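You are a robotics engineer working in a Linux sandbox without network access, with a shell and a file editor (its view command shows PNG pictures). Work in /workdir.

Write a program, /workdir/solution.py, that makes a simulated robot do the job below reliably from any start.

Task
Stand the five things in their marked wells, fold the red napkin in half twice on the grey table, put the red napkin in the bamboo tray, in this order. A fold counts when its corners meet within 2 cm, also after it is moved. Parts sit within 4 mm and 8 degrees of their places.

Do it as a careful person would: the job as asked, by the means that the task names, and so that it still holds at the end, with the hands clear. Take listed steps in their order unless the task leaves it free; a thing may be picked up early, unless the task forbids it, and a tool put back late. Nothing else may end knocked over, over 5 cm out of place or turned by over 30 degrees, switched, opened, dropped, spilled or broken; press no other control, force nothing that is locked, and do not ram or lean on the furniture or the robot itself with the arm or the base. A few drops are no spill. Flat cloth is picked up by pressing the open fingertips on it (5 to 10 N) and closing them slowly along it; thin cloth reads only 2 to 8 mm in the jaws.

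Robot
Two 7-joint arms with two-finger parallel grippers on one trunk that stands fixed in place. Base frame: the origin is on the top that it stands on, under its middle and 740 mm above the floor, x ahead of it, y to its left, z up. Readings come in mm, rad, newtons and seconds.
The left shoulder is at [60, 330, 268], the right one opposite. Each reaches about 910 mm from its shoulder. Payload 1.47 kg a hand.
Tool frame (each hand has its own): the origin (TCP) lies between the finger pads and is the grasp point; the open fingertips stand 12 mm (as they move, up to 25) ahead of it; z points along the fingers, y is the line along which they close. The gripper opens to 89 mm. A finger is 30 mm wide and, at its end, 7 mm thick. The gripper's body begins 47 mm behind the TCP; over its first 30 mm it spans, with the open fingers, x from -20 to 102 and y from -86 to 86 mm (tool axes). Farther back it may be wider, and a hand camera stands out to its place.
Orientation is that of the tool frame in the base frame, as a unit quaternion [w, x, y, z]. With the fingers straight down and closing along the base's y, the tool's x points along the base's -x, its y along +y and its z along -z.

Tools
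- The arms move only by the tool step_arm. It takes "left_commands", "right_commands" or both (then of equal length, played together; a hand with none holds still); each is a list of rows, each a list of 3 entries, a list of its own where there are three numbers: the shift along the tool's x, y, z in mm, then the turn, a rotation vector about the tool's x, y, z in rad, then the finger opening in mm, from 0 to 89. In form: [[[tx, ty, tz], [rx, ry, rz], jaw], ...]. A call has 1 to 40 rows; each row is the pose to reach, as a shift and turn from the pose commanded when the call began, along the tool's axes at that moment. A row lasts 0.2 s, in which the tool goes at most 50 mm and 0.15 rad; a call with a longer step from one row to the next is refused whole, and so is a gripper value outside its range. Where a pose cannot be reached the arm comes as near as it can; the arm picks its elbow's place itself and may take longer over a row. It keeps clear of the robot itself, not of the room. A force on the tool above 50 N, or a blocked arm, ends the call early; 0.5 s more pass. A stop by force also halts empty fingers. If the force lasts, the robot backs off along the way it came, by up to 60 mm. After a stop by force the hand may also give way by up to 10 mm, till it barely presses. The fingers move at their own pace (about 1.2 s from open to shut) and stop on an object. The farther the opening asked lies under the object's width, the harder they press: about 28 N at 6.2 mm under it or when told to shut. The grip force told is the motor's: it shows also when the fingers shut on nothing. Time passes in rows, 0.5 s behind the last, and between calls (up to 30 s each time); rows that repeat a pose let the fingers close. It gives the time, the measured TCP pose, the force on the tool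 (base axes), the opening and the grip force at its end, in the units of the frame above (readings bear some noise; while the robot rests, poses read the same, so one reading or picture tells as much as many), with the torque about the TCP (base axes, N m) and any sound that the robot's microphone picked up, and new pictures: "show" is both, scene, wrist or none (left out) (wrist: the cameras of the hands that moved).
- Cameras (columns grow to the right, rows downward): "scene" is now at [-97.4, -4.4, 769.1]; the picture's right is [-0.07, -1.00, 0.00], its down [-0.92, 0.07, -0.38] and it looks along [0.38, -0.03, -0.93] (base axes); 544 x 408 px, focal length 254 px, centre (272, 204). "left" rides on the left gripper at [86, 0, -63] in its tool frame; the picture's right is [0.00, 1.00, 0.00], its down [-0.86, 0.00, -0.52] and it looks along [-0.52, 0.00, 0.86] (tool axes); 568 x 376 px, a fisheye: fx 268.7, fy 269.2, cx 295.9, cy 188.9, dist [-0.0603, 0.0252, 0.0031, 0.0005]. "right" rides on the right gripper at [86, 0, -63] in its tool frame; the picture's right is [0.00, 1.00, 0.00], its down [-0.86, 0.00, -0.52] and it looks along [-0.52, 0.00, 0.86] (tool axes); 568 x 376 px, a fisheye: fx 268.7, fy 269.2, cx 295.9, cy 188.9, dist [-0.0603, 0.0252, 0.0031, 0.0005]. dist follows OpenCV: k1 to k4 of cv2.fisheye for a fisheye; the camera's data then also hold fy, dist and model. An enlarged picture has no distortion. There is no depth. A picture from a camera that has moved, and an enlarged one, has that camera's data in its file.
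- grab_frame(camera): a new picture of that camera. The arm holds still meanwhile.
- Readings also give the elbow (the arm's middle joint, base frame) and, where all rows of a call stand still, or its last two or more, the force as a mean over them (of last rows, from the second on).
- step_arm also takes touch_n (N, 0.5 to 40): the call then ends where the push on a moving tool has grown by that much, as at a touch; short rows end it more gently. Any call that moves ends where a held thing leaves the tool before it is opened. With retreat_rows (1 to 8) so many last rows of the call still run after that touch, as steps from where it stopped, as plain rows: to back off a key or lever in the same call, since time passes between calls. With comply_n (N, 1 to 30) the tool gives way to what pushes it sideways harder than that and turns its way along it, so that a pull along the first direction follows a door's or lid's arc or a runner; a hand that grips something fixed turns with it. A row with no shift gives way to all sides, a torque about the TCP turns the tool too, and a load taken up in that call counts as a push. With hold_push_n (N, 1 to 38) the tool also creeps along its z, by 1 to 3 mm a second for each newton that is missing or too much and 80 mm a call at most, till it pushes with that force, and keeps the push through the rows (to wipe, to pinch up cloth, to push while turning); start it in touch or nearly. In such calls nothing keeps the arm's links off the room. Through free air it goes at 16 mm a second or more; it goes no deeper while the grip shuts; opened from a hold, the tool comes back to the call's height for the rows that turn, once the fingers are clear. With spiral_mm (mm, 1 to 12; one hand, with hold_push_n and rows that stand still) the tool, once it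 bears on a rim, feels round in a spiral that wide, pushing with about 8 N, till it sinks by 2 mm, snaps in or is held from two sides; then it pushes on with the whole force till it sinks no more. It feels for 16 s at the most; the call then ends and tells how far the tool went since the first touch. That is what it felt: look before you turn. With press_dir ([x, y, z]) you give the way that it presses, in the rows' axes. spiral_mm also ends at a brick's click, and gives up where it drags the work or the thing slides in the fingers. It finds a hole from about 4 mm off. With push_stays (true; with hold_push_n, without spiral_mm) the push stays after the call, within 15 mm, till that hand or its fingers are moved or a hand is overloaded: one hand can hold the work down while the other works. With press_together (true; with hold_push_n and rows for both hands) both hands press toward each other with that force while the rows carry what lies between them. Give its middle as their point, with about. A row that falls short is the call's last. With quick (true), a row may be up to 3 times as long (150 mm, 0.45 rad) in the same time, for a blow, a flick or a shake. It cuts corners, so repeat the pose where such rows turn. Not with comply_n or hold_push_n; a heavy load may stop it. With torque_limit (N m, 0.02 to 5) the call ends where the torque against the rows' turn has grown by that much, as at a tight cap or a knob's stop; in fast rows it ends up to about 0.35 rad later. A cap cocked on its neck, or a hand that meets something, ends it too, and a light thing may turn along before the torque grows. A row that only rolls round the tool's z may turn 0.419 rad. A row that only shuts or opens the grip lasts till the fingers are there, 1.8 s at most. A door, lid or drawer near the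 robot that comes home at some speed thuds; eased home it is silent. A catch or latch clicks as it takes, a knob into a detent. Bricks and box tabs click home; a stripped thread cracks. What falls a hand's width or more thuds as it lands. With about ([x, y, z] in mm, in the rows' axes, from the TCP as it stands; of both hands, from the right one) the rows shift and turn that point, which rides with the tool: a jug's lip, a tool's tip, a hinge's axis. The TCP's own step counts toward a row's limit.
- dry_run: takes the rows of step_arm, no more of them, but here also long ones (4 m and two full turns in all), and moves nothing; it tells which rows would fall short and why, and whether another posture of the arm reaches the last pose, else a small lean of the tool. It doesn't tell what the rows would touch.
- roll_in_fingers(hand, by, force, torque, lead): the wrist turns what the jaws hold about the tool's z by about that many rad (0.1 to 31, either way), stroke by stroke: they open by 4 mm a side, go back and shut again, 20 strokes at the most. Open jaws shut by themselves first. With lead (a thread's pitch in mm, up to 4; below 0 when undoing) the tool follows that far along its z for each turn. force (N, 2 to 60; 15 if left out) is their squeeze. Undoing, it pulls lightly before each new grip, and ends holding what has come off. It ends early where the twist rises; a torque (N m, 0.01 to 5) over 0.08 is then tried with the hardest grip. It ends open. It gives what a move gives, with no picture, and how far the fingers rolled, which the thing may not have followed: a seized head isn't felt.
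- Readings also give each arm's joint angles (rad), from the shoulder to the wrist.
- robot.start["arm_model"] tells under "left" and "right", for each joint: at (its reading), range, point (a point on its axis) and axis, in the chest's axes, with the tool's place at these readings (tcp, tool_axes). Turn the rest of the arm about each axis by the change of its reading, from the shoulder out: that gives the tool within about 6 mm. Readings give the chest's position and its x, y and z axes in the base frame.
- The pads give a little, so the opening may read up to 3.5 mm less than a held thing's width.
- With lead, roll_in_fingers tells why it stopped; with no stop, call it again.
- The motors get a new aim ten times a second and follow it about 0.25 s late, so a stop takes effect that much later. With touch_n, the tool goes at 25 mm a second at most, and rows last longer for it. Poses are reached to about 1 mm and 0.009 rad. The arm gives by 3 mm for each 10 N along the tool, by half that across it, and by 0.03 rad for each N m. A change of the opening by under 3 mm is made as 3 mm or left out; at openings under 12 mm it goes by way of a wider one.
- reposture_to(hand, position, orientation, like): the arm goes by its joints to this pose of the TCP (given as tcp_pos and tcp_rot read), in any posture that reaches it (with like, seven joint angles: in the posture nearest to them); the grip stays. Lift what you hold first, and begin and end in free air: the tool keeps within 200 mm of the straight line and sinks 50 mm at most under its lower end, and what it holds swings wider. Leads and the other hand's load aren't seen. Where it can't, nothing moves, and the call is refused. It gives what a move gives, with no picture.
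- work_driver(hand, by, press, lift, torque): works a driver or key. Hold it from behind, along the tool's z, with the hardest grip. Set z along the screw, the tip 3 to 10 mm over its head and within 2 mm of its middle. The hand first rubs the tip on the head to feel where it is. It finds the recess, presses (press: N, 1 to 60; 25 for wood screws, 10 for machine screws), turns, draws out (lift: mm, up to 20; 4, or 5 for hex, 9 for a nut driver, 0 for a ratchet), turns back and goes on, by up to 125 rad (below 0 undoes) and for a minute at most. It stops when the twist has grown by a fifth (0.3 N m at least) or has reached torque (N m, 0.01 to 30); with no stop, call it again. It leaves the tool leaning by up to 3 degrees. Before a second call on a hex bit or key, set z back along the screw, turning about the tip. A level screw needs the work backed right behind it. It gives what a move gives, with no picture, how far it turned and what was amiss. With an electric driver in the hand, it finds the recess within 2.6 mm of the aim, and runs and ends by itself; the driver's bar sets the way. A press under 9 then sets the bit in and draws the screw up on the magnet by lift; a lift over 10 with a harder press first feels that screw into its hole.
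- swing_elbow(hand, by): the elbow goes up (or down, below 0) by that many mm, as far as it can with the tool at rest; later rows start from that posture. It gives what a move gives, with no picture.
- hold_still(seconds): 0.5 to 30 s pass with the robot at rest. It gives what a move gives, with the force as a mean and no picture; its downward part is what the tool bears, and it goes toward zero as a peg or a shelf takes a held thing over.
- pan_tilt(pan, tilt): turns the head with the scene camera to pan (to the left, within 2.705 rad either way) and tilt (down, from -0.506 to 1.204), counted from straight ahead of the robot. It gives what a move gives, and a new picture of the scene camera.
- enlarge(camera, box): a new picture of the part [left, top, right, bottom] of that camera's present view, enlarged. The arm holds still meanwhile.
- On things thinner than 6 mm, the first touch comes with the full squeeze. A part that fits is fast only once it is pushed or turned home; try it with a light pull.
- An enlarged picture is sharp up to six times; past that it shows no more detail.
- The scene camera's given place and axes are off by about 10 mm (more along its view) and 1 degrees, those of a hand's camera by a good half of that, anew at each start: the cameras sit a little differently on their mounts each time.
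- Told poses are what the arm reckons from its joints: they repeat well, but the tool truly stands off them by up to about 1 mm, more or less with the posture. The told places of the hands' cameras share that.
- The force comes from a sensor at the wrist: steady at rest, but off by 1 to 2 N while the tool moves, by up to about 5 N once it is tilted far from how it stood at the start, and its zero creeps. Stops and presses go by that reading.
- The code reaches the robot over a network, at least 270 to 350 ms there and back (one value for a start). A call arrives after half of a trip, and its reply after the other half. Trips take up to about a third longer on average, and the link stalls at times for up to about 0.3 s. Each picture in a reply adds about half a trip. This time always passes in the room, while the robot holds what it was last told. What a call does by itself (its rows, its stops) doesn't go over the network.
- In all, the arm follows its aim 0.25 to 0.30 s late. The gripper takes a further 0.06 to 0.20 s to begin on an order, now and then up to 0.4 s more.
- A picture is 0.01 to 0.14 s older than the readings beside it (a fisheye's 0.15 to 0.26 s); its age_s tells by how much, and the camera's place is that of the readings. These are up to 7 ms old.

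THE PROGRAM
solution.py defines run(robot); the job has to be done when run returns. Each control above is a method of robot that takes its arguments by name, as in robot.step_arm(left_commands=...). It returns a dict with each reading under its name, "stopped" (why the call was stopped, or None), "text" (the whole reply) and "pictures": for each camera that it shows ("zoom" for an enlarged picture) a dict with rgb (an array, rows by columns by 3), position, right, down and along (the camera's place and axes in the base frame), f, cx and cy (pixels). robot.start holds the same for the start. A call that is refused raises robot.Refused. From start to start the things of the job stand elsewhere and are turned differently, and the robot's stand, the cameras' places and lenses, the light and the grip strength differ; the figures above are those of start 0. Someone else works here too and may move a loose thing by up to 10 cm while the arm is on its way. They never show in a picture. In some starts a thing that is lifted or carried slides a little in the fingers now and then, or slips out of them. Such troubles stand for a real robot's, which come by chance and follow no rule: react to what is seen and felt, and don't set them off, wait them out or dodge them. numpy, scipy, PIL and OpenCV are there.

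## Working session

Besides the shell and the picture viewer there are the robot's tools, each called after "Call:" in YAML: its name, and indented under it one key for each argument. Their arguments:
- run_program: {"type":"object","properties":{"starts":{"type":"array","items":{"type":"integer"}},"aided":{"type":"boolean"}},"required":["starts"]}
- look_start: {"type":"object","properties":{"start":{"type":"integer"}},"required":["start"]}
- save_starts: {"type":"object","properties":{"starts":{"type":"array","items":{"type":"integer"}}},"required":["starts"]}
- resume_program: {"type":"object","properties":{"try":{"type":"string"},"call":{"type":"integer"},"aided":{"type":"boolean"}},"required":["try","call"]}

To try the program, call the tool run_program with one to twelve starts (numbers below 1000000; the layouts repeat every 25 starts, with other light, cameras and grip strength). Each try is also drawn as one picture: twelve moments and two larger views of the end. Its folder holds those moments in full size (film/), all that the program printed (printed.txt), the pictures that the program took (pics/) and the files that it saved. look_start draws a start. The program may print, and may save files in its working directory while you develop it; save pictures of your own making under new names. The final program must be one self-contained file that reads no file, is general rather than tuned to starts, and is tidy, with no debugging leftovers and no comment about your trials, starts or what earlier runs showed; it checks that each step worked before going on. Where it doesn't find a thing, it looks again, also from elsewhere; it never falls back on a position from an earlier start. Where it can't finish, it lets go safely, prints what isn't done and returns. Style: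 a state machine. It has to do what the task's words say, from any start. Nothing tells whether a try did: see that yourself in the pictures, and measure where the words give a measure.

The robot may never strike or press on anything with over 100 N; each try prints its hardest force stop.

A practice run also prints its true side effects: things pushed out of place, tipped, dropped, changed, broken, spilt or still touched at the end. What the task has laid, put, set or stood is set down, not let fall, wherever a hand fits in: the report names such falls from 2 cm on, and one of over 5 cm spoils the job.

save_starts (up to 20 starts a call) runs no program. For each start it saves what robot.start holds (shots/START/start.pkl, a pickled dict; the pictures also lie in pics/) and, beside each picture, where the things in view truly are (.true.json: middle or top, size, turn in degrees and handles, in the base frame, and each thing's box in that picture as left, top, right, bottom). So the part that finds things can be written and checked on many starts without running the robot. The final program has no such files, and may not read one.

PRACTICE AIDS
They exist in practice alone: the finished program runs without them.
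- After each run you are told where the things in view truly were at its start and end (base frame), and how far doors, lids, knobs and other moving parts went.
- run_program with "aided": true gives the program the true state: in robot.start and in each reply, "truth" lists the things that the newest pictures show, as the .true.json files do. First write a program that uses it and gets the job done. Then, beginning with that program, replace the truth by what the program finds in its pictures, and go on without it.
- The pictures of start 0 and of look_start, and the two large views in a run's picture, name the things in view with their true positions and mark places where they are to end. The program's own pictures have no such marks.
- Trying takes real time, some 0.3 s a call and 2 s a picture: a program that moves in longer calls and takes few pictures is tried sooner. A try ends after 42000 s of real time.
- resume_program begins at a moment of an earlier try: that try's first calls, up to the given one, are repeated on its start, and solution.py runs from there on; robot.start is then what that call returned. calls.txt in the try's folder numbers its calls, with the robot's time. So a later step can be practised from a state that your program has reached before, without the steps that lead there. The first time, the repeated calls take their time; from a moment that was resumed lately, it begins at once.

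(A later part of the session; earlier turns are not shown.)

```bash
cd /workdir; cat src/d_cloth.py src/e_hands.py
```

```text
# ---------------------------------------------------------------- the napkin

CLOTH_PLAN = Plan((20, -520), (560, 480), 1.0)
OUTLINE_STEP = 2.0
SIDE = 332.0            # of the open napkin


def redness_of(view):
    """Above zero where a pixel has the napkin's colour; yellow and brown stay below."""
    shades = shades_of(view)
    return shades[..., 1] + np.minimum(shades[..., 2], 0.1)


def evenly(loop, step):
    """A closed line, drawn anew with points about step apart."""
    loop = np.vstack([loop, loop[:1]])
    run = np.r_[0, np.cumsum(length(np.diff(loop, axis=0)))]
    stops = np.linspace(0, run[-1], int(run[-1] / step), endpoint=False)
    return np.stack([np.interp(stops, run, loop[:, k]) for k in (0, 1)], -1)


def area_of(loop):
    """The area within a closed line; below zero if it runs clockwise."""
    return cv2.contourArea(np.asarray(loop, np.float32), True)


def red_patches(view, z):
    """1 for each cell of the plan that shows the napkin's colour at that height."""
    red = CLOTH_PLAN.draw(view, redness_of(view) * view.open_part(), z)
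    level = np.clip(0.45 * cv2.dilate(red, np.ones((7, 7))), 0.17, 0.6)
    return cv2.morphologyEx((red > level).astype(np.uint8), cv2.MORPH_CLOSE, np.ones((3, 3)))


def has_moved(view, outline):
    """Whether the napkin shows well beyond the outline that it had."""
    outside = np.ones(CLOTH_PLAN.places.shape[:2], np.uint8)
    cv2.fillPoly(outside, [CLOTH_PLAN.pixel_of(outline).round().astype(np.int32)], 0)
    beyond = cv2.distanceTransform(outside, cv2.DIST_L2, 3)
    return np.sum(red_patches(view, 2.0) & red_patches(view, 20.0) & (beyond > 8) & (beyond < 60)) > 600


def napkin_outline(view, z=1.0):
    """The outline of the largest red patch at that height, anticlockwise, or None."""
    loops = cv2.findContours(red_patches(view, z), cv2.RETR_EXTERNAL, cv2.CHAIN_APPROX_NONE)[0]
    loop = max(loops, key=cv2.contourArea, default=None)
    if loop is None or cv2.contourArea(loop) < 8000:
        return None
    loop = evenly(CLOTH_PLAN.place_of(loop[:, 0]), OUTLINE_STEP)
    return loop if area_of(loop) > 0 else loop[::-1]


def fit_line(points):
    """A point on the best line, its direction from the first point on, and the points' scatter."""
    middle = points.mean(0)
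    way = np.linalg.svd(points - middle, full_matrices=False)[2][0]
    way = way * np.sign(way @ (points[-1] - points[0]))
    return middle, way, float(np.std((points - middle) @ [-way[1], way[0]]))


def crossing(one, other):
    """Where two lines meet, each given as a point and a direction."""
    along = np.linalg.lstsq(np.array([one[1], -other[1]]).T, other[0] - one[0], rcond=None)[0]
    return one[0] + along[0] * one[1]


def distances(points, loop):
    return length(points[:, None] - loop).min(1)


@dataclass
class Tip:
    """A place where the outline juts out. trust is 1 for a flat, square corner of the cloth."""
    place: np.ndarray
    edges: dict     # the ways in which the outline runs on (1) and back (-1) from it
    trust: float
    index: int      # in the outline


def tips_of(outline, others):
    """The outline's tips. The outlines from other views part from it where the cloth is raised."""
    before, after = outline - np.roll(outline, 10, 0), np.roll(outline, -10, 0) - outline
    bend = wrap(np.arctan2(after[:, 1], after[:, 0]) - np.arctan2(before[:, 1], before[:, 0]))
    tips = []
    while len(tips) < 8 and bend.max() > 0.3:
        best = bend.argmax()
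        near = np.roll(outline, 20 - best, 0)[:41]
        bend[np.arange(best - 20, best + 21) % len(bend)] = 0
        arrival, departure = fit_line(near[:17]), fit_line(near[-17:])
        skew = wrap(angle_of(departure[1]) - angle_of(arrival[1])) - PI / 2
        bluntness = distances(crossing(arrival, departure)[None], near)[0]
        parallax = np.mean([distances(near[10:31], other).mean() for other in others])
        doubts = np.array([skew / 0.3, bluntness / 5, max(arrival[2], departure[2]) / 1.2, parallax / 2])
        place = crossing(arrival, departure) if bluntness < 6 else near[20]
        edges = {1: angle_of(departure[1]), -1: angle_of(-arrival[1])}
        tips.append(Tip(place, edges, 1 / (1 + doubts @ doubts / 2), best))
    return tips


def stretch(outline, first, second):
    """The part of the outline from one tip on to another."""
    return np.roll(outline, -first.index, 0)[:(second.index - first.index) % len(outline)]


def likely_edges(outline, tips):
    """Pairs of tips, in their order on the outline; those most like the ends of one edge come first."""
    def likeness(pair):
        run = len(stretch(outline, *pair)) * OUTLINE_STEP
        return np.sqrt(pair[0].trust * pair[1].trust) * (0.05 + 1 / (1 + ((run - SIDE) / 30) ** 2))

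    pairs = [pair for pair in permutations(tips, 2) if 170 < length(pair[0].place - pair[1].place) < SIDE + 15]
    return sorted(pairs, key=likeness, reverse=True)


def is_smooth_side(outline, first, second):
    """Whether a whole side of the napkin lies straight between two sharp corners."""
    return (min(first.trust, second.trust) > 0.25 and abs(length(second.place - first.place) - SIDE) < 14
            and fit_line(stretch(outline, first, second))[2] < 4)


def square_of(outline):
    """The four corners, anticlockwise, of the four-sided figure that best fits the outline,
    and how far the outline strays from it."""
    box = cv2.boxPoints(cv2.minAreaRect(outline.astype(np.float32))).astype(float)
    corners = box if area_of(box) > 0 else box[::-1]
    for _ in range(2):
        ends = [length(outline - corner).argmin() for corner in corners]
        sides = [np.roll(outline, -a, 0)[:(b - a) % len(outline)] for a, b in zip(ends, np.roll(ends, -1))]
        if min(len(side) for side in sides) < 25:
            return corners, np.inf
        lines = [fit_line(side[3:-3]) for side in sides]
        corners = np.array([crossing(lines[i - 1], lines[i]) for i in range(4)])
    frame = evenly(corners, OUTLINE_STEP)
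    return corners, max(distances(outline, frame).max(), distances(frame, outline).max())


def lies_open(outline):
    """Whether the outline is the whole napkin's, with no corner turned in."""
    corners, stray = square_of(outline)
    sides = length(corners - np.roll(corners, 1, 0))
    return stray < 12 and distances(corners, outline).max() < 8 and np.abs(sides - SIDE + 5).max() < 17


def middle_lines(outline, tips):
    """The ends of the lines that halve the napkin, measured off from sides that lie smooth; the surest first."""
    half, found = int(SIDE / 2 / OUTLINE_STEP), []
    for first, second in permutations(tips, 2):
        if not is_smooth_side(outline, first, second):
            continue
        sides = (np.roll(outline[::-1], first.index, 0)[:half + 15], np.roll(outline, -second.index, 0)[:half + 15])
        lines = [fit_line(points[3:-3]) for points in (stretch(outline, first, second), *sides)]
        flaws = np.array([(length(second.place - first.place) - SIDE) / 12,
                          *[line[2] / 3 for line in lines], *[lines[0][1] @ line[1] / 0.12 for line in lines[1:]],
                          *[0.25 / tip.trust for tip in (first, second)]])
        ends = [side[np.abs(length(side - tip.place) - SIDE / 2).argmin()]
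                for side, tip in zip(sides, (first, second))]
        if np.abs(flaws).max() < 1:
            found.append((flaws @ flaws, np.array(ends)))
    return [ends for _, ends in sorted(found, key=lambda entry: entry[0])]


def folded_corners(outline, folds):
    """The outline's corners if it has the shape that so many folds give, or None."""
    corners, stray = square_of(outline)
    sides = np.sort(length(corners - np.roll(corners, 1, 0)))
    wanted = np.array([1, 1, 3 - folds, 3 - folds]) * SIDE / 2
    return corners if stray < 12 and np.abs(sides - wanted - 2).max() < 14 else None


def front_side(corners):
    """The two corners of the folded napkin's short side that lies farthest ahead."""
    sides = [np.roll(corners, -i, 0)[:2] for i in range(4)]
    return max((side for side in sides if length(side[1] - side[0]) < 0.75 * SIDE), key=lambda side: side[:, 0].sum())


# ---------------------------------------------------------------- handling cloth

PINCH_OPENING = 44.0
PINCH_FORCE = 6.0
CORNER_INSET = 31.0     # of a pinch, along the edge that it closes along
STRIP_X = 308.0         # the middle of the strip along y on which the napkin is spread
ASIDE = pose_of((400, -480), 300, PI)  # where the right hand waits
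SHOULDERS = {"left": (60, 330, 268), "right": (60, -330, 268)}

# A stage is a dict with a pose for each hand that takes part in a move.


def goals_of(*stages):
    return {hand: [stage[hand] for stage in stages] for hand in stages[0]}


def middle_of(stage):
    return np.mean([pose[:2] for pose in stage.values()], axis=0)


def span_of(stage):
    """From the right hand to the left one; zero if only one takes part."""
    poses = list(stage.values())
    return poses[0][:2] - poses[-1][:2]


def lifted(stage, by):
    return {hand: raised(pose, by) for hand, pose in stage.items()}


def widened(stage, apart):
    """The stage with the hands that far apart."""
    middle, scale = middle_of(stage), apart / max(length(span_of(stage)), 1.0)
    return {hand: shifted(pose, (pose[:2] - middle) * (scale - 1)) for hand, pose in stage.items()}


def stage_of(rig, hands):
    return {hand: rig.pose(hand) for hand in hands}


def tip_pose(xy, z, heading, swing=(0.0, 0.0), opening=0.0):
    """The pose that has the fingertips' middle at a place. swing is the way they lean, and how far."""
    pose = pose_of(xy, z, heading, *turned(swing, -heading))
    pose[:3] -= finger_length(opening) * axes_of(pose)[:, 2]
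    return pose


def eased_pose(hand, xy, z, heading, swing=(0.0, 0.0)):
    """The same for shut fingers; near to or far from its shoulder the hand leans to ease the reach."""
    wrist = np.r_[xy - 270 * np.sin(swing), z + 270 * np.cos(length(swing))] - SHOULDERS[hand]
    excess = max(0.0, length(wrist) - 615) + min(0.0, length(wrist[:2]) - min(222 + z / 2, 310))
    return tip_pose(xy, z, heading, swing + excess / 250 * unit(angle_of(wrist)))


def over_cloth(xy, heading):
    return tip_pose(xy, 10.0, heading)


def holds_cloth(rig, hand):
    return rig.jaw[hand] == 0 and 0.5 < rig.gap(hand) < 16


def carry_cloth(rig, stages, stride):
    rig.move(goals_of(*stages), stride)
    for hand in stages[0]:
        if not holds_cloth(rig, hand):
            raise Trouble(f"the {hand} hand does not hold the napkin")


def lift_off(rig, hands, aside=(0, 0)):
    poses = {hand: shifted(rig.pose(hand), aside) for hand in hands}
    stages = [lifted(poses, 12), *({hand: pose_of(pose, z, pose[3]) for hand, pose in poses.items()}
                                   for z in (100, HOVER))]
    if rig.play(rig.lines(goals_of(*stages), 35)):
        rig.move(goals_of(*stages[1:]), 35)


def take_up_position(rig, stages, opening):
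    """Brings the hands to the first stage. Returns whether the robot can go on through the others."""
    try:
        rig.park_left()
        rig.travel("right", stages[0].get("right", ASIDE), opening)
        if "left" in stages[0]:
            rig.travel("left", stages[0]["left"], opening)
    except Trouble:
        return False
    return rig.reaches(goals_of(*stages))


# ---- pinching it up from the table

@dataclass
class Course:
    """How hanging cloth is laid out: the hands drag it along way, sinking, until they are at end."""
    end: np.ndarray
    way: float
    drop: float         # how far the cloth hangs below the fingertips
    heading: float      # of the hands, or the opposite of it
    lean: float = 0.0   # of the fingers toward the trailing cloth, at the end
    drag: float = 45.0  # of the cloth's lower edge, so that it does not curl under

    def lifting(self, pinches):
        """Stages from the pinches up, and round until the cloth hangs across the course's start."""
        middle, start = middle_of(pinches), self.end - (self.drop + self.drag) * unit(self.way)
        turn = 0.0
        if len(pinches) == 2:
            across = PI / 4 + (self.way + PI / 4) % PI
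            turn = across - PI / 2 - wrap(angle_of(span_of(pinches)) - PI / 2)
        return [{hand: eased_pose(hand, middle + share * (start - middle) + turned(pose[:2] - middle, share * turn),
                                  20 + rise * (self.drop + 5),
                                  pose[3] + share * (turn + wrap(2 * (self.heading - pose[3] - turn)) / 2))
                 for hand, pose in pinches.items()}
                for share, rise in ((0, 0.2), (0, 0.5), (0.08, 0.8), (0.3, 1), (0.65, 1), (1, 1))]

    def laying(self, hanging):
        """Stages from hanging, down and along, so that the cloth trails behind the hands."""
        drop, drag, run, way = self.drop, self.drag, self.drop + self.drag, unit(self.way)
        tips = {hand: (pose[:3] + FINGERTIP * axes_of(pose)[:, 2])[:2] for hand, pose in hanging.items()}
        return [{hand: eased_pose(hand, tips[hand] + ahead * way, z, pose[3], -self.lean * ahead / run * way)
                 for hand, pose in hanging.items()}
                for ahead, z in ((0, drop + 25), (0.45 * drag, drop), (drag + 25, drop - 28), (run - 20, 34), (run, 15))]


@dataclass
class Handling:
    """A plan for pinching the cloth, lifting it and laying it out anew."""
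    pinches: dict
    course: Course
    draw: float = 0.0   # how much nearer to each other the hands come while they pinch
    apart: float = 0.0  # the hands, while they lift
    widest: float = 0.0  # and at the most, when they have pulled the cloth taut

    def lifting(self):
        return self.course.lifting(widened(self.pinches, self.apart))

    def stages(self):
        lifting = self.lifting()
        return [{hand: hovering(pose) for hand, pose in self.pinches.items()}, self.pinches,
                *lifting, *self.course.laying(widened(lifting[-1], self.widest))]

    def turned_hands(self):
        """The same plan for each way round that the hands can be."""
        for turns in product((0, PI), repeat=len(self.pinches)):
            yield replace(self, pinches={hand: pose + [0, 0, 0, turn, 0, 0]
                                         for (hand, pose), turn in zip(self.pinches.items(), turns)})


def roomiest(rig, plans, obstacles):
    """Those ways to carry out the plans that the arms can follow, the roomiest first."""
    plans = [way for plan in plans for way in plan.turned_hands()]
    rooms = [rig.room_along(goals_of(*plan.stages()), obstacles) for plan in plans]
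    return [plans[i] for i in np.argsort(rooms)[::-1] if rooms[i] > 5]


def edge_pinch(place, along, side):
    """A pinch that closes along an edge, which has the cloth to its left (side 1) or right (-1)."""
    inward = along + side * PI / 2
    return over_cloth(place + 14 * unit(inward), inward)


def corner_pinch(tip, side):
    """A pinch at a tip, on the edge that leaves it (side 1) or comes to it (-1)."""
    return edge_pinch(tip.place + CORNER_INSET * unit(tip.edges[side]), tip.edges[side], side)


def spreadings(one, other, x, limit, **spacing):
    """Plans for laying the cloth out along y, same face up and short of y = limit, by two pinches
    in their order on the outline."""
    drop = SIDE - 30
    return [Handling(dict(zip(HANDS, order)), Course(np.array([x, end]), way, drop, PI / 2), **spacing)
            for order, end, way in (((one, other), limit - drop - 43, -PI / 2), ((other, one), limit - 25, PI / 2))]


def fine_spreadings(first, second, limit):
    """By the two corners of a side that lies smooth."""
    one, other = corner_pinch(first, 1), corner_pinch(second, -1)
    taut = length(one[:2] - other[:2]) - PINCH_OPENING
    return spreadings(one, other, STRIP_X, limit, draw=PINCH_OPENING, apart=taut - 8, widest=taut + 30)


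def rough_spreadings(outline, first, second, inset, limit):
    """By the edge between two tips. Only a sure corner is pinched itself, for a tip that is a fold
    would keep its crease; the other hand stays inset from its tip."""
    edge, steps = stretch(outline, first, second), int(inset / OUTLINE_STEP)
    pinches, run, anchor = [], len(edge) * OUTLINE_STEP - PINCH_OPENING, 0
    for tip, other, side in ((first, second, 1), (second, first, -1)):
        if tip.trust > max(0.45, other.trust):
            pinches.append(corner_pinch(tip, side))
            run, anchor = run - CORNER_INSET, side
        else:
            place, way, _ = fit_line(edge[::side][steps - 10:steps + 11])
            pinches.append(edge_pinch(place, angle_of(way), side))
            run -= inset
    apart = max(length(pinches[0][:2] - pinches[1][:2]) - 10, min(run - 10, 140))
    plans = spreadings(*pinches, STRIP_X, limit, apart=apart, widest=max(run, apart) + 40)
    for plan, near in zip(plans, (1, -1)):
        plan.course.end[0] -= anchor * near * max(0.0, SIDE / 2 - 30 - run / 2)
    return plans


def draggings(pinch, limit):
    """By one hand; a corner comes to lie at the trailing end."""
    course = Course(np.array([STRIP_X, limit - 25]), PI / 2, SIDE + 40, PI / 2)
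    return [Handling({hand: pinch}, course) for hand in HANDS]


def halvings(ends, y):
    """Plans for lifting the cloth by the line between two places on its edges, so that it hangs
    doubled, and for laying it down with the fold at y."""
    along = angle_of(ends[1] - ends[0])
    poses = [over_cloth(end + side * 16 * unit(along), along) for end, side in zip(ends, (1, -1))]
    apart = length(poses[0][:2] - poses[1][:2]) - 4
    course = Course(np.array([STRIP_X, y + PINCH_OPENING / 2]), -PI / 2, (SIDE - PINCH_OPENING) / 2, 0.0, 0.5)
    return [Handling(dict(zip(HANDS, order)), course, 0.0, apart, apart) for order in (poses, poses[::-1])]


def work_on_cloth(rig, start, end, openings, force):
    """Goes from one stage to the other, and from one opening to the other, with the fingertips pressed down."""
    farthest = max(length(end[hand][:2] - start[hand][:2]) for hand in start)
    shares = np.r_[np.zeros(8), np.linspace(0, 1, int(max(np.ptp(openings) / 4, farthest / 6)) + 2)[1:], 1]
    jaws = openings[0] + shares * (openings[1] - openings[0])
    stages = [{hand: raised(pose + share * (end[hand] - pose), finger_length(jaw) - finger_length(jaws[0]))
               for hand, pose in start.items()} for share, jaw in zip(shares, jaws)]
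    stopped = rig.play(goals_of(*stages), dict.fromkeys(start, jaws), hold_push_n=force)
    if stopped:
        raise Trouble(stopped)


def take_hold(rig, plan):
    """Shuts the fingertips along the cloth, which raises a ridge; a hand that gets none tries again."""
    pinches, drawn = plan.pinches, widened(plan.pinches, length(span_of(plan.pinches)) - plan.draw)
    for opening in PINCH_OPENING + np.array([0, 6, 14]):
        rig.move(goals_of(lifted(pinches, 25), pinches), 35, opening)
        work_on_cloth(rig, pinches, drawn, (opening, 0), PINCH_FORCE)
        rig.play(goals_of(lifted(stage_of(rig, pinches), 14)))
        pinches = {hand: pose for hand, pose in pinches.items() if not 1.35 < rig.gap(hand) < 16}
        if not pinches:
            return
        rig.set_jaws(pinches, opening)
    raise Trouble("the napkin does not come up in the fingers")


def smooth_out(rig, hands):
    """Undoes the pinches: the fingers open pressed on the cloth, the outer one drawing the ridge out."""
    start, opening = stage_of(rig, hands), PINCH_OPENING + 12
    work_on_cloth(rig, start, widened(start, length(span_of(start)) + 1.05 * opening), (0, opening), 4)


# ---- taking it by its faces where it juts over the table's front edge

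OVERHANG = 23.0
EDGE_LEAN = 0.5
EDGE_OPENING = 72.0
OUTWARD = {"left": PI / 2, "right": -PI / 2}    # headings that keep the cameras apart


def side_places(side, inward=0.0):
    """For each hand, a place by one end of a side of the folded cloth, which runs from right to left."""
    along = angle_of(side[1] - side[0])
    return {hand: side.mean(0) + out * unit(along) + inward * unit(along + PI / 2)
            for hand, out in zip(HANDS, (66.5, -66.5))}


def leaning_stage(places, z, lean, opening=0.0):
    """The hands side by side, leaning toward -x, each with its lower fingertip at its place."""
    stage = {}
    for hand, place in places.items():
        inward = np.array([-np.sign(lean), 0.0, 0.0]) * opening / 2
        pose = eased_pose(hand, place + inward[:2], z, OUTWARD[hand], np.array([-lean, 0.0]))
        _, across, ahead = axes_of(pose).T
        pose[:3] += (FINGERTIP - finger_length(opening)) * ahead + across * (across @ inward) - inward
        stage[hand] = pose
    return stage


def moved(places, x, y=0.0):
    return {hand: place + (x, y) for hand, place in places.items()}


def between(places, others, share):
    return {hand: place + share * (others[hand] - place) for hand, place in places.items()}


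def pressing_stage(side):
    """The hands over the cloth by the two ends of a side, where they can slide it."""
    turn = angle_of(side[1] - side[0]) - PI / 2
    return {hand: raised(over_cloth(place, OUTWARD[hand] + turn), 6) for hand, place in side_places(side, 50).items()}


def scoop_up(rig, ends, front):
    """Brings a finger up under the jutting cloth and the other down on it. Returns how deep they bite."""
    bite = min(end[0] for end in ends.values()) - front - 2
    under, shut = moved(ends, -10), moved(ends, -bite)
    rig.move(goals_of(leaning_stage(moved(ends, 16), 40, EDGE_LEAN, EDGE_OPENING),
                      leaning_stage(moved(ends, 16), -25, EDGE_LEAN, EDGE_OPENING),
                      leaning_stage(under, -25, EDGE_LEAN, EDGE_OPENING)), 20, EDGE_OPENING)
    shares = np.linspace(0, 1, 15)[1:]
    rises, jaws = np.minimum(shares / 0.6, 1), EDGE_OPENING * np.minimum(1.2 * (1 - shares), 1)
    stages = [leaning_stage(between(under, shut, rise ** 2), -25 + 32 * rise, EDGE_LEAN, jaw)
              for rise, jaw in zip(rises, jaws)]
    rig.play(goals_of(*stages, stages[-1], stages[-1]), dict.fromkeys(ends, np.r_[jaws, 0, 0]))
    if not all(holds_cloth(rig, hand) and rig.gap(hand) > 1.35 for hand in ends):
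        raise Trouble("the napkin's layers are not in the fingers")
    return shut, bite


def turning_over(start, end):
    """Stages that carry the held end in an arc over the rest of the cloth."""
    return [leaning_stage(between(start, end, share), z, lean) for share, z, lean in (
        (0.06, 48, 0.4), (0.2, 95, 0.3), (0.42, 120, 0.15), (0.68, 108, 0), (0.88, 60, -0.15), (1, 16, -0.2))]


def stowing(start, end):
    """Stages that lift the folded cloth clear, take it over the tray and draw it out on its floor."""
    hang, over = SIDE / 2 - OVERHANG, moved(end, -(SIDE / 2 - OVERHANG) - 20)
    return [leaning_stage(places, z, 0.4) for places, z in (
        (moved(start, -12), 50), (moved(start, -45), 125), (moved(start, -85), hang + 50),
        (between(moved(start, -85), over, 0.5), hang + 55), (over, hang + 45), (moved(over, 3), hang + 12),
        (moved(over, 50), hang - 22), (moved(end, -30), 50), (end, TRAY_FLOOR + 15))]


def let_go(rig, places, z, lean):
    """Draws the lower finger out from under the cloth's end, which settles, and lifts the hands."""
    shares, back = np.linspace(0, 1, 7)[1:], 30 * np.sign(lean)
    stages = [leaning_stage(moved(places, share * back), z, lean, 28 * share) for share in shares]
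    rig.play(goals_of(*stages), dict.fromkeys(places, 28 * shares))
    rig.move(goals_of(leaning_stage(moved(places, 1.15 * back), z + 20, lean, 28),
                      leaning_stage(moved(places, back), 75, lean, 28),
                      leaning_stage(moved(places, 40 if lean < 0 else 0), HOVER, 0.2, 28)), 25)
```

```bash
cd /workdir; cat src/f_job.py
```

```text
# ---------------------------------------------------------------- the job

# Poses of the right hand from which its camera looks.
LOOKOUTS = (pose_of((323, -200), 315, PI, 0.3), pose_of((450, -80), 320, PI, 0.54),
            pose_of((323, 100), 315, PI, 0.3))
OVERVIEWS = (pose_of((510, -330), 250, 2.85, 0.92), pose_of((440, -540), 260, 2.05, 0.92),
             pose_of((450, -100), 260, -2.1, 0.92))
WELL_VIEWS = (((-50, -20), 130, -0.3, 0.0), ((-90, -60), 140, 1.7, 0.6), ((-10, -40), 170, 2.97, 0.54))

WELL_ORDER = (3, 4, 2, 1, 0)    # in which the fingers have room beside the filled wells
MOST_TROUBLES = 14
MOST_HANDLINGS = 8
MOST_SPREADS = 12


class Job:
    """The state machine: each state is a method that returns the next one."""

    def __init__(self, robot):
        self.rig = Rig(robot)
        self.troubles = 0
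        self.handlings = 0              # of fallen things
        self.tray = None                # x, y, turn
        self.wells = {}                 # label: number of its well
        self.waiting = list(KINDS)      # the things that are not in their wells yet
        self.places = {}                # kind: where it stands on the table
        self.in_doubt = False           # whether a thing may have fallen
        self.fallen = None              # kind, place, turn
        self.cloth = None               # places that the napkin covers meanwhile
        self.held = None                # the thing in the right hand
        self.grip = None                # the pose in which it was gripped
        self.upright = None             # its axis, in the tool frame
        self.front = None               # the x of the table's front edge
        self.areas = []                 # that the napkin covered before each spreading
        self.folds = 0
        self.slides = 0
        self.outline = None
        self.tips = []
        self.corners = None             # of the folded napkin
        self.stowed = False

    def run(self):
        state = self.locate_tray
        while state:
            try:
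                state = state()
            except (Trouble, self.rig.robot.Refused) as trouble:
                print("Trouble:", trouble)
                self.troubles += 1
                state = self.recover if self.troubles <= MOST_TROUBLES + 2 else None
        self.report()

    def report(self):
        undone = [f"the {kind.name} is not in its well" for kind in self.waiting]
        undone += ["the napkin is not folded twice"] * (self.folds < 2)
        undone += ["the napkin is not in the tray"] * (not self.stowed)
        print("Not done: " + "; ".join(undone) + "." if undone else "The job is done.")

    # ---- after trouble

    def recover(self):
        """Sets down what the hands hold, lifts them clear, and starts over from looking."""
        rig = self.rig
        if self.held and self.still_held():
            self.put_back()
        self.held, self.in_doubt = None, True
        if any(holds_cloth(rig, hand) for hand in HANDS):
            self.lay_down()
        for hand in HANDS:
            if rig.gap(hand) < 80:
                rig.set_jaws([hand], min(89.0, max(30.0, rig.gap(hand) + 14)))
        rig.play(rig.lines({hand: [hovering(rig.pose(hand))] for hand in HANDS}, 25))
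        return self.locate_tray if self.troubles < MOST_TROUBLES else None

    def still_held(self):
        return abs(self.rig.gap("right") - 2 * self.held.radius + 1) < 4.5

    def put_back(self):
        """Stands the held thing where it was taken from."""
        rig, pose = self.rig, self.rig.pose("right")
        way = carry_poses(self.held, self.grip, self.well_of(self.held), pose[3])
        lifted = raised(pose, max(0.0, way[0][2] - pose[2]))
        by_the_middle = [way[1]] if pose[1] > way[1][1] else []
        rig.move({"right": [lifted, *by_the_middle, way[0], raised(self.grip, 30)]}, 30)
        rig.feel({"right": [raised(self.grip, -8)]}, 3, 3)

    def lay_down(self):
        """Lowers cloth that still hangs in the fingers onto the free part of the table."""
        rig = self.rig
        stage = stage_of(rig, [hand for hand in HANDS if holds_cloth(rig, hand)])
        for hand in set(HANDS) - set(stage):
            rig.play(rig.lines({hand: [raised(rig.pose(hand), 60)]}))
            rig.park_left() if hand == "left" else rig.travel(hand, ASIDE)
        shift = (STRIP_X, self.free_limit() - 170) - middle_of(stage)
        high = {hand: eased_pose(hand, pose[:2], max(pose[2], 330), pose[3]) for hand, pose in stage.items()}
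        over, low = [{hand: eased_pose(hand, pose[:2] + shift + (0, on), z, pose[3]) for hand, pose in stage.items()}
                     for on, z in ((-60, 330), (90, 80))]
        rig.play(rig.lines(goals_of(high, over, low), 35))
        rig.feel(goals_of(lifted(stage_of(rig, stage), -62)), 5, 5)

    # ---- the tray

    def locate_tray(self):
        self.rig.park_left()
        for pose in (*LOOKOUTS[::-1], *OVERVIEWS):
            self.rig.travel("right", pose, 89)
            tray = find_tray(self.rig.look("right"))
            if tray is not None:
                if self.tray is None or length((tray - self.tray) * (1, 1, 150)) > 14:
                    self.tray = tray
                return self.measure_wells if self.waiting else self.feel_table_edge
        raise Trouble("the tray does not show")

    def measure_wells(self):
        """Sees the empty wells from three sides, which also tells how the hand's camera sits."""
        rig, sightings, fix = self.rig, [], self.rig.fix["right"]
        empty = [self.wells[kind.label] for kind in self.waiting] if self.wells else list(range(5))
        for offset, z, heading, pitch in WELL_VIEWS:
            pose = pose_of(on_tray(self.tray, offset), z, heading + self.tray[2], pitch)
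            rig.travel("right", hovering(pose) if len(empty) < 5 else pose, 89)
            wells, reach = on_tray(self.tray, WELLS), 14 if sightings or self.wells else 35
            around = corners_of(wells.min(0) - reach - 25, wells.max(0) + reach + 25)
            view = rig.look("right", at_height(around, WELL_TOP))
            found = find_wells(view, self.tray, empty, reach)
            if len(found) >= (1 if self.wells else 3):
                sightings.append((view, list(found), view.project(at_height(list(found.values()), WELL_TOP))))
                self.tray, rig.fix["right"], miss = calibrate(sightings, self.tray, fix, bool(self.wells))
                if miss > 3:
                    rig.fix["right"] = fix
                    raise Trouble("the wells do not lie in their row")
        if len(sightings) < (1 if self.wells else 3):
            raise Trouble("the wells do not show")
        self.wells = self.wells or read_labels(view, self.tray)
        self.waiting.sort(key=lambda kind: WELL_ORDER.index(self.wells[kind.label]))
        return self.survey_things

    def well_of(self, kind):
        return on_tray(self.tray, WELLS[self.wells[kind.label]])

    # ---- the five things

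    def survey_things(self):
        """Finds the things that are still to be placed. In doubt it looks farther, and for fallen ones too."""
        views, plan = [], Plan((40, -560), (540, 440 if self.in_doubt else 60), 2.0)
        free = np.all([length(plan.places - post) > radius for post, radius in (
            ((0, 0), 120), *[(arm.foot, 75) for arm in self.rig.arms.values()],
            *[(self.well_of(kind), 38) for kind in KINDS if kind not in self.waiting])], axis=0)
        for pose in OVERVIEWS + LOOKOUTS * self.in_doubt:
            self.rig.travel("right", pose, 89)
            views.append(self.rig.look("right"))
        self.places = find_things(views, self.waiting, plan, free)
        missing = [kind for kind in self.waiting if kind not in self.places]
        if not self.in_doubt:
            self.in_doubt = bool(missing)
            return self.survey_things if missing else self.pick
        lying = {kind: find_fallen(views, kind, plan, free, np.radians(np.arange(0, 180, 12)))
                 for kind in missing or self.waiting[:1]}
        kind = max(lying, key=lambda kind: lying[kind][0])
        if lying[kind][0] > LEAST_LYING_SCORE + 0.04 * (not missing):
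            self.places.pop(kind, None)
            self.fallen, self.cloth = (kind, *lying[kind][1:]), CLOTH_PLAN.places[red_patches(views[-2], 10.0) > 0]
            return self.stand_up
        if not self.places:
            raise Trouble(f"the {kind.name} does not show")
        return self.pick

    def floor_at(self, place):
        if beyond_tray(self.tray, place) > 0:
            return 0.0
        return TRAY_FLOOR if turned(place - self.tray[:2], -self.tray[2])[0] > TRAY_OPEN[0, 0] else WELL_TOP

    def obstacles(self):
        """The things that stand on the table or in their wells, as (kind, place, floor)."""
        return ([(kind, place, 0.0) for kind, place in self.places.items()]
                + [(kind, self.well_of(kind), TRAY_FLOOR) for kind in KINDS if kind not in self.waiting])

    def has_room(self, kind, pose):
        """Whether the right hand can come down to the pose, open for the kind."""
        arm = self.rig.arms["right"]
        return (clearance(pose, kind.opening, self.obstacles()) > 4 and arm.foot_room(pose, kind.opening) > FOOT_ROOM
                and all(arm.posture(stop) is not None for stop in (pose, hovering(pose))))

    def free_spots(self, kind):
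        """Places on the bare table, each with a heading for the hand, the roomiest first."""
        rated = []
        for spot in Plan((280, -380), (441, -219), 40.0).places.reshape(-1, 2):
            room = min([length(self.cloth - spot).min(initial=200) - 30]
                       + [length(place - spot) - other.radius - 40 for other, place, _ in self.obstacles()])
            for heading in np.arange(12) * PI / 6:
                hand = clearance(stood_up(kind, spot, heading), 89, self.obstacles())
                rated.append((min(room, hand, 45) - 0.05 * length(spot - (360, -300)), spot, heading))
        return [(spot, heading) for _, spot, heading in sorted(rated, key=lambda entry: -entry[0])]

    def grip_for_fallen(self):
        """Looks at the fallen thing's ends. Returns a grip, and whether that is the one to stand it up by."""
        rig, (kind, place, turn) = self.rig, self.fallen
        floor, ways = self.floor_at(place), []
        for pitch, heading in product((FALLEN_PITCH, 0.1, 0.5), (turn, turn + PI)):
            grip = fallen_grip(kind, place, floor, heading, pitch)
            if not self.has_room(kind, grip) or ways and pitch != FALLEN_PITCH:
                continue
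            rig.travel("right", hovering(grip), kind.opening)
            rig.move({"right": [raised(grip, 85)]})
            view = rig.look("right")
            rig.move({"right": [hovering(grip)]})
            score, seen, heading = find_fallen([view], kind, Plan(place - 70, place + 71, 2.0), 1.0,
                                               heading + np.radians(np.arange(-20, 21, 5)), floor)
            if score < LEAST_LYING_SCORE or length(seen - place) > 15:
                raise Trouble(f"the fallen {kind.name} is not where it was seen")
            marks = end_marks(view, kind, seen, floor, heading) if pitch == FALLEN_PITCH else 0.0
            ways.append((marks, fallen_grip(kind, seen, floor, heading, pitch)))
        if not ways:
            raise Trouble(f"there is no way to grip the fallen {kind.name}")
        marks, grip = max(ways, key=lambda way: way[0])
        return grip, len(ways) == 2 or marks > LEAST_MARKS

    def way_to_free_spot(self, kind, grip, standing):
        """Poses that take a fallen thing to where it stands, or lies with both its ends in reach."""
        rig = self.rig
        for spot, heading in self.free_spots(kind):
            heading = grip[3] + wrap(heading - grip[3])
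            goal = stood_up(kind, spot, heading) if standing else fallen_grip(kind, spot, 0.0, heading, grip[4])
            later = [] if standing else [fallen_grip(kind, spot, 0.0, heading + turn) for turn in (0, PI)]
            way = [hovering(grip), hovering(goal), raised(goal, 16)]
            if all(self.has_room(kind, pose) for pose in (goal, *later)) and rig.can_follow("right", way):
                return way
        raise Trouble(f"there is no room for the fallen {kind.name}")

    def stand_up(self):
        """Stands the fallen thing on a free spot; if its top is out of reach, first lays it there."""
        rig, kind = self.rig, self.fallen[0]
        grip, standing = self.grip_for_fallen()
        rig.travel("right", hovering(grip), kind.opening)
        if not rig.can_follow("right", [grip]):
            rig.repose("right", rig.arms["right"].posture(hovering(grip)))
        way = self.way_to_free_spot(kind, grip, standing)
        rig.move({"right": [raised(grip, 30)]}, 25)
        rig.feel({"right": [grip]}, 4, 4)
        rig.set_jaws(["right"], 2 * kind.radius - 8)
        self.held, self.grip = kind, rig.pose("right")
        if not self.still_held():
            raise Trouble(f"the {kind.name} is not in the fingers")
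        rig.move({"right": way}, 30)
        rig.feel({"right": [raised(way[-1], -32)]}, 3, 3)
        rig.set_jaws(["right"], kind.opening)
        self.held, back = None, approach_pose(rig.pose("right"))
        rig.move({"right": [back, hovering(back)]}, 25)
        self.handlings += 1
        return self.survey_things if self.handlings < MOST_HANDLINGS else None

    def approach(self):
        """Brings the open hand near a thing that it can grip. Returns its kind, hold and heading."""
        rig, placing = self.rig, PLACING_HEADING + self.tray[2]
        for kind, place in self.places.items():
            others = [entry for entry in self.obstacles() if entry[0] is not kind]
            ways = ways_to_grip(rig.arms["right"], kind, place, others, self.well_of(kind), placing)
            for hold, heading in islice(ways, 12):
                grip = grip_pose(hold, place, self.floor_at(place), heading)
                try:
                    rig.travel("right", approach_pose(grip), kind.opening)
                except Trouble:
                    continue
                carry = carry_poses(hold, grip, self.well_of(kind), placing)
                if rig.reaches({"right": [raised(grip, 40), grip, *carry[:2]]}):
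                    return kind, hold, heading
        raise Trouble("there is no way to grip a thing")

    def pick(self):
        rig = self.rig
        kind, hold, heading = self.approach()
        floor = self.floor_at(self.places[kind])
        place = trace_top(rig.look("right"), kind, self.places[kind], floor, 10.0)
        if place is None:
            raise Trouble(f"the {kind.name} is not where it was seen")
        self.grip = grip_pose(hold, place, floor, heading)
        rig.move({"right": [raised(self.grip, 60), self.grip]}, 22)
        rig.set_jaws(["right"], 2 * kind.radius - 8)
        self.held, self.upright = hold, rig.measured("right")[1].T @ UP
        if not self.still_held():
            raise Trouble(f"the {kind.name} is not in the fingers")
        return self.carry

    def carry(self):
        way = carry_poses(self.held, self.grip, self.well_of(self.held), PLACING_HEADING + self.tray[2])
        self.rig.move({"right": way}, 35)
        if not self.still_held():
            raise Trouble(f"the {self.held.name} has left the fingers")
        return self.place

    def aim_at_well(self):
        """The pose that has the held thing's foot over its well, from one picture of both."""
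        rig, kind = self.rig, self.held
        number, pose = self.wells[kind.label], rig.pose("right")
        top = pose[:2] + kind.reach * unit(pose[3])
        view = rig.look("right", np.vstack([
            at_height(top + ring(8) * (kind.top + 10), CARRY_HEIGHT + kind.height),
            at_height(self.well_of(kind) + ring(8) * (kind.top + 20), WELL_TOP)]))
        well = find_wells(view, self.tray, [number], 6).get(number)
        top = trace_top(view, kind, top, CARRY_HEIGHT, 6.0, np.ones(view.rgb.shape[:2], np.float32))
        if well is None or top is None:
            raise Trouble(f"the {kind.name} and its well do not both show")
        self.tray[:2] += well - self.well_of(kind)
        foot = top - kind.height * (rig.measured("right")[1] @ self.upright)[:2]
        return shifted(pose, well - foot)

    def place(self):
        """Lowers the thing by touch; where it meets the rim, it is tried a little to each side."""
        rig, kind, above = self.rig, self.held, self.aim_at_well()
        low = raised(above, WELL_TOP + 8 - CARRY_HEIGHT)
        seat = raised(above, TRAY_FLOOR - CARRY_HEIGHT)
        rig.move({"right": [above, raised(low, 10)]}, 25)
        for offset in ((0, 0), *(2.0 * ring(6))):
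            rig.move({"right": [shifted(low, offset)]}, 5)
            rig.feel({"right": [raised(shifted(seat, offset), -4)]}, 2.5, 3)
            if not self.still_held():
                raise Trouble(f"the {kind.name} has left the fingers")
            if rig.measured("right")[0][2] - seat[2] < 8:
                rig.set_jaws(["right"], 2 * kind.radius + 12)
                rig.move({"right": [shifted(above, offset)]}, 25)
                return self.check_seat
            rig.move({"right": [shifted(low, offset)]}, 10)
        raise Trouble(f"the {kind.name} does not go into its well")

    def check_seat(self):
        """Looks for the thing's top over its well, from farther back if it does not show."""
        rig, kind, self.held = self.rig, self.held, None
        pose = rig.pose("right")
        for back, up in ((0, 0), (40, 20), (20, 70)):
            rig.travel("right", raised(shifted(pose, -back * unit(pose[3])), up), 89 if back else None)
            top = trace_top(rig.look("right"), kind, self.well_of(kind), TRAY_FLOOR, 5.0)
            if top is not None and length(top - self.well_of(kind)) < 5:
                self.waiting, self.in_doubt = [other for other in self.waiting if other.name != kind.name], False
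                return self.survey_things if self.waiting else self.feel_table_edge
        raise Trouble(f"the {kind.name} does not show in its well")

    # ---- the napkin

    def free_limit(self):
        """The y up to which the table is free for the napkin."""
        return min(100.0, on_tray(self.tray, corners_of(-TRAY_SIZE / 2, TRAY_SIZE / 2))[:, 1].min() - 35)

    def feel_table_edge(self):
        """Finds the table's front edge with the side of the shut fingers."""
        rig, y = self.rig, self.free_limit() - 300
        for x in () if self.front else (540, 590, 640):
            below = tip_pose((x, y), -10, 0.0)
            rig.travel("right", hovering(below), 0)
            rig.move({"right": [raised(below, 45)]})
            if not rig.feel({"right": [below]}, 5, 3) and rig.feel({"right": [shifted(below, (-110, 0))]}, 4, 2):
                self.front = rig.measured("right")[0][0] - 15
            rig.move({"right": [shifted(raised(rig.pose("right"), 6), (6, 0)), hovering(rig.pose("right"))]})
            if self.front:
                break
        if not self.front:
            raise Trouble("the table's front edge is not to be felt")
        return self.survey_napkin

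    def safe_ways(self, plans):
        """The ways to carry out the plans that keep the hands off the tray and what stands in it."""
        seated = np.c_[at_height(on_tray(self.tray, WELLS), 52), WELL_RADII + 10]
        rim = evenly(on_tray(self.tray, corners_of(*TRAY_OPEN)), 5.0)
        return roomiest(self.rig, [plan for plan in plans if all(
            pose[0] < self.front - 8 and length(rim - pose[:2]).min() > 34
            for pose in plan.pinches.values())], seated)

    def napkin_outlines(self, poses, count, z=1.0):
        """The napkin's outline from that many of the poses."""
        self.rig.park_left()
        outlines = []
        for pose in (*poses, *OVERVIEWS):
            self.rig.travel("right", pose, 89)
            outline = napkin_outline(self.rig.look("right"), z)
            outlines += [] if outline is None else [outline]
            if len(outlines) == count:
                return outlines
        raise Trouble("the napkin does not show")

    def survey_napkin(self):
        """Checks the folds that were made; without any, checks whether the napkin lies open."""
        if self.folds:
            self.outline, = self.napkin_outlines(LOOKOUTS[1:], 1, 2.0 * self.folds)
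            self.corners = folded_corners(self.outline, self.folds)
            if self.corners is not None:
                if length(front_side(self.corners) - self.jutting_side()).max() > 4.5 + self.slides:
                    return self.slide_out
                self.slides = 0
                return self.fold_again if self.folds == 1 else self.stow
            self.folds = 0
        first, self.outline, last = self.napkin_outlines(LOOKOUTS, 3)
        self.tips = tips_of(self.outline, (first, last))
        return self.fold_once if lies_open(self.outline) else self.spread

    def reach_for(self, plans):
        """Brings the hands over the pinches of the first plan that the robot can carry out."""
        for plan in islice(plans, 10):
            if take_up_position(self.rig, plan.stages(), PINCH_OPENING):
                self.check_unmoved(next(reversed(plan.pinches)))
                return plan
        return None

    def check_unmoved(self, hand):
        if has_moved(self.rig.look(hand), self.outline):
            raise Trouble("the napkin is not where it was seen")

    def ways_to_spread(self):
        """By a smooth side, or else by what seems an edge; where that has not helped, with one hand."""
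        outline, limit = self.outline, self.free_limit()
        edges = likely_edges(outline, self.tips)
        if len(self.areas) < 2 or self.areas[-1] > min(1.1 * self.areas[-2], 0.6 * SIDE ** 2):
            for pair in edges:
                if is_smooth_side(outline, *pair):
                    yield from self.safe_ways(fine_spreadings(*pair, limit))[:2]
            for pair, inset in product(edges[:5], (75, 60, 45)):
                yield from self.safe_ways(rough_spreadings(outline, *pair, inset, limit))[:1]
        self.areas[-1] = 0.0
        for tip in sorted(self.tips, key=lambda tip: -tip.trust):
            yield from self.safe_ways(draggings(corner_pinch(tip, 1), limit))[:1]
        yield from self.safe_ways(draggings(over_cloth(outline.mean(0), PI / 2), limit))

    def spread(self):
        """Hangs the napkin from an edge, pulls it taut and lays it out on the table."""
        rig = self.rig
        self.areas.append(area_of(self.outline))
        if len(self.areas) > MOST_SPREADS:
            return None
        plan = self.reach_for(self.ways_to_spread())
        if plan is None:
            raise Trouble("there is no way to take hold of the napkin")
        take_hold(rig, plan)
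        stages = plan.lifting()
        carry_cloth(rig, stages, 45)
        slack = plan.widest - plan.apart
        rig.feel(goals_of(widened(stages[-1], length(span_of(stages[-1])) + slack)), 4, 2.5)
        hanging = widened(stages[-1], length(span_of(stage_of(rig, plan.pinches))) - 5)
        carry_cloth(rig, [hanging], 35)
        carry_cloth(rig, plan.course.laying(hanging), 35)
        smooth_out(rig, plan.pinches)
        lift_off(rig, plan.pinches)
        return self.survey_napkin

    def fold_once(self):
        """Lifts the napkin by its middle line and lays it down doubled, along x."""
        rig, y = self.rig, self.free_limit() - 205
        plan = self.reach_for(way for ends in middle_lines(self.outline, self.tips)
                              for way in self.safe_ways(halvings(ends, y))[:2])
        if plan is None:
            return self.spread
        take_hold(rig, plan)
        stages = plan.lifting()
        carry_cloth(rig, stages, 25)
        carry_cloth(rig, plan.course.laying(stages[-1]), 25)
        rig.set_jaws(HANDS, 26)
        lift_off(rig, HANDS, (0, -26))
        self.folds = 1
        return self.survey_napkin

    def jutting_side(self):
        """Where the folded napkin's front side has to lie to be taken by its faces."""
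        side = front_side(self.corners)
        middle, half = np.clip(side[:, 1].mean(), -70, self.free_limit() - 90), length(side[1] - side[0]) / 2
        return np.array([[self.front + OVERHANG, middle - half], [self.front + OVERHANG, middle + half]])

    def slide_out(self):
        """Presses on the folded napkin and slides it until its end juts over the table's front edge."""
        rig = self.rig
        self.slides += 1
        start, end = pressing_stage(front_side(self.corners)), pressing_stage(self.jutting_side())
        if not take_up_position(rig, [lifted(start, 125), start, end], 30):
            self.folds = 0
            raise Trouble("there is no way to slide the napkin")
        self.check_unmoved("right")
        rig.move(goals_of(lifted(start, 25), start), 35)
        work_on_cloth(rig, start, end, (30, 30), 4)
        lift_off(rig, HANDS)
        return self.survey_napkin

    def take_jutting_end(self):
        """Returns where the fingertips hold the napkin's front end, and how far the cloth reaches into them."""
        ends = side_places(front_side(self.corners))
        stages = [leaning_stage(moved(ends, 16), z, EDGE_LEAN, EDGE_OPENING) for z in (130, -25)]
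        if not take_up_position(self.rig, stages, EDGE_OPENING):
            raise Trouble("the hands cannot reach under the napkin")
        self.check_unmoved("right")
        return scoop_up(self.rig, ends, self.front)

    def fold_again(self):
        """Turns the jutting end over onto the other one."""
        rig, back = self.rig, side_places(front_side(-self.corners) * -1)
        start, bite = self.take_jutting_end()
        end = {hand: back[other] + (bite + 3, 0) for hand, other in zip(HANDS, HANDS[::-1])}
        carry_cloth(rig, turning_over(start, end), 25)
        let_go(rig, end, 16, -0.2)
        self.folds = 2
        return self.survey_napkin

    def stow(self):
        """Takes the folded napkin by its fold and lays it in the tray."""
        rig = self.rig
        start, bite = self.take_jutting_end()
        end = side_places(on_tray(self.tray, np.array([[126 - bite, -108], [126 - bite, 58]])))
        carry_cloth(rig, stowing(start, end), 28)
        let_go(rig, end, TRAY_FLOOR + 15, 0.4)
        return self.check_tray

    def check_tray(self):
        outline, = self.napkin_outlines(LOOKOUTS[::-1], 1, TRAY_FLOOR + 4)
        self.stowed = beyond_tray(self.tray, outline).max() < 5 and folded_corners(outline, 2) is not None
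        return None if self.stowed else self.survey_napkin


def run(robot):
    Job(robot).run()
```

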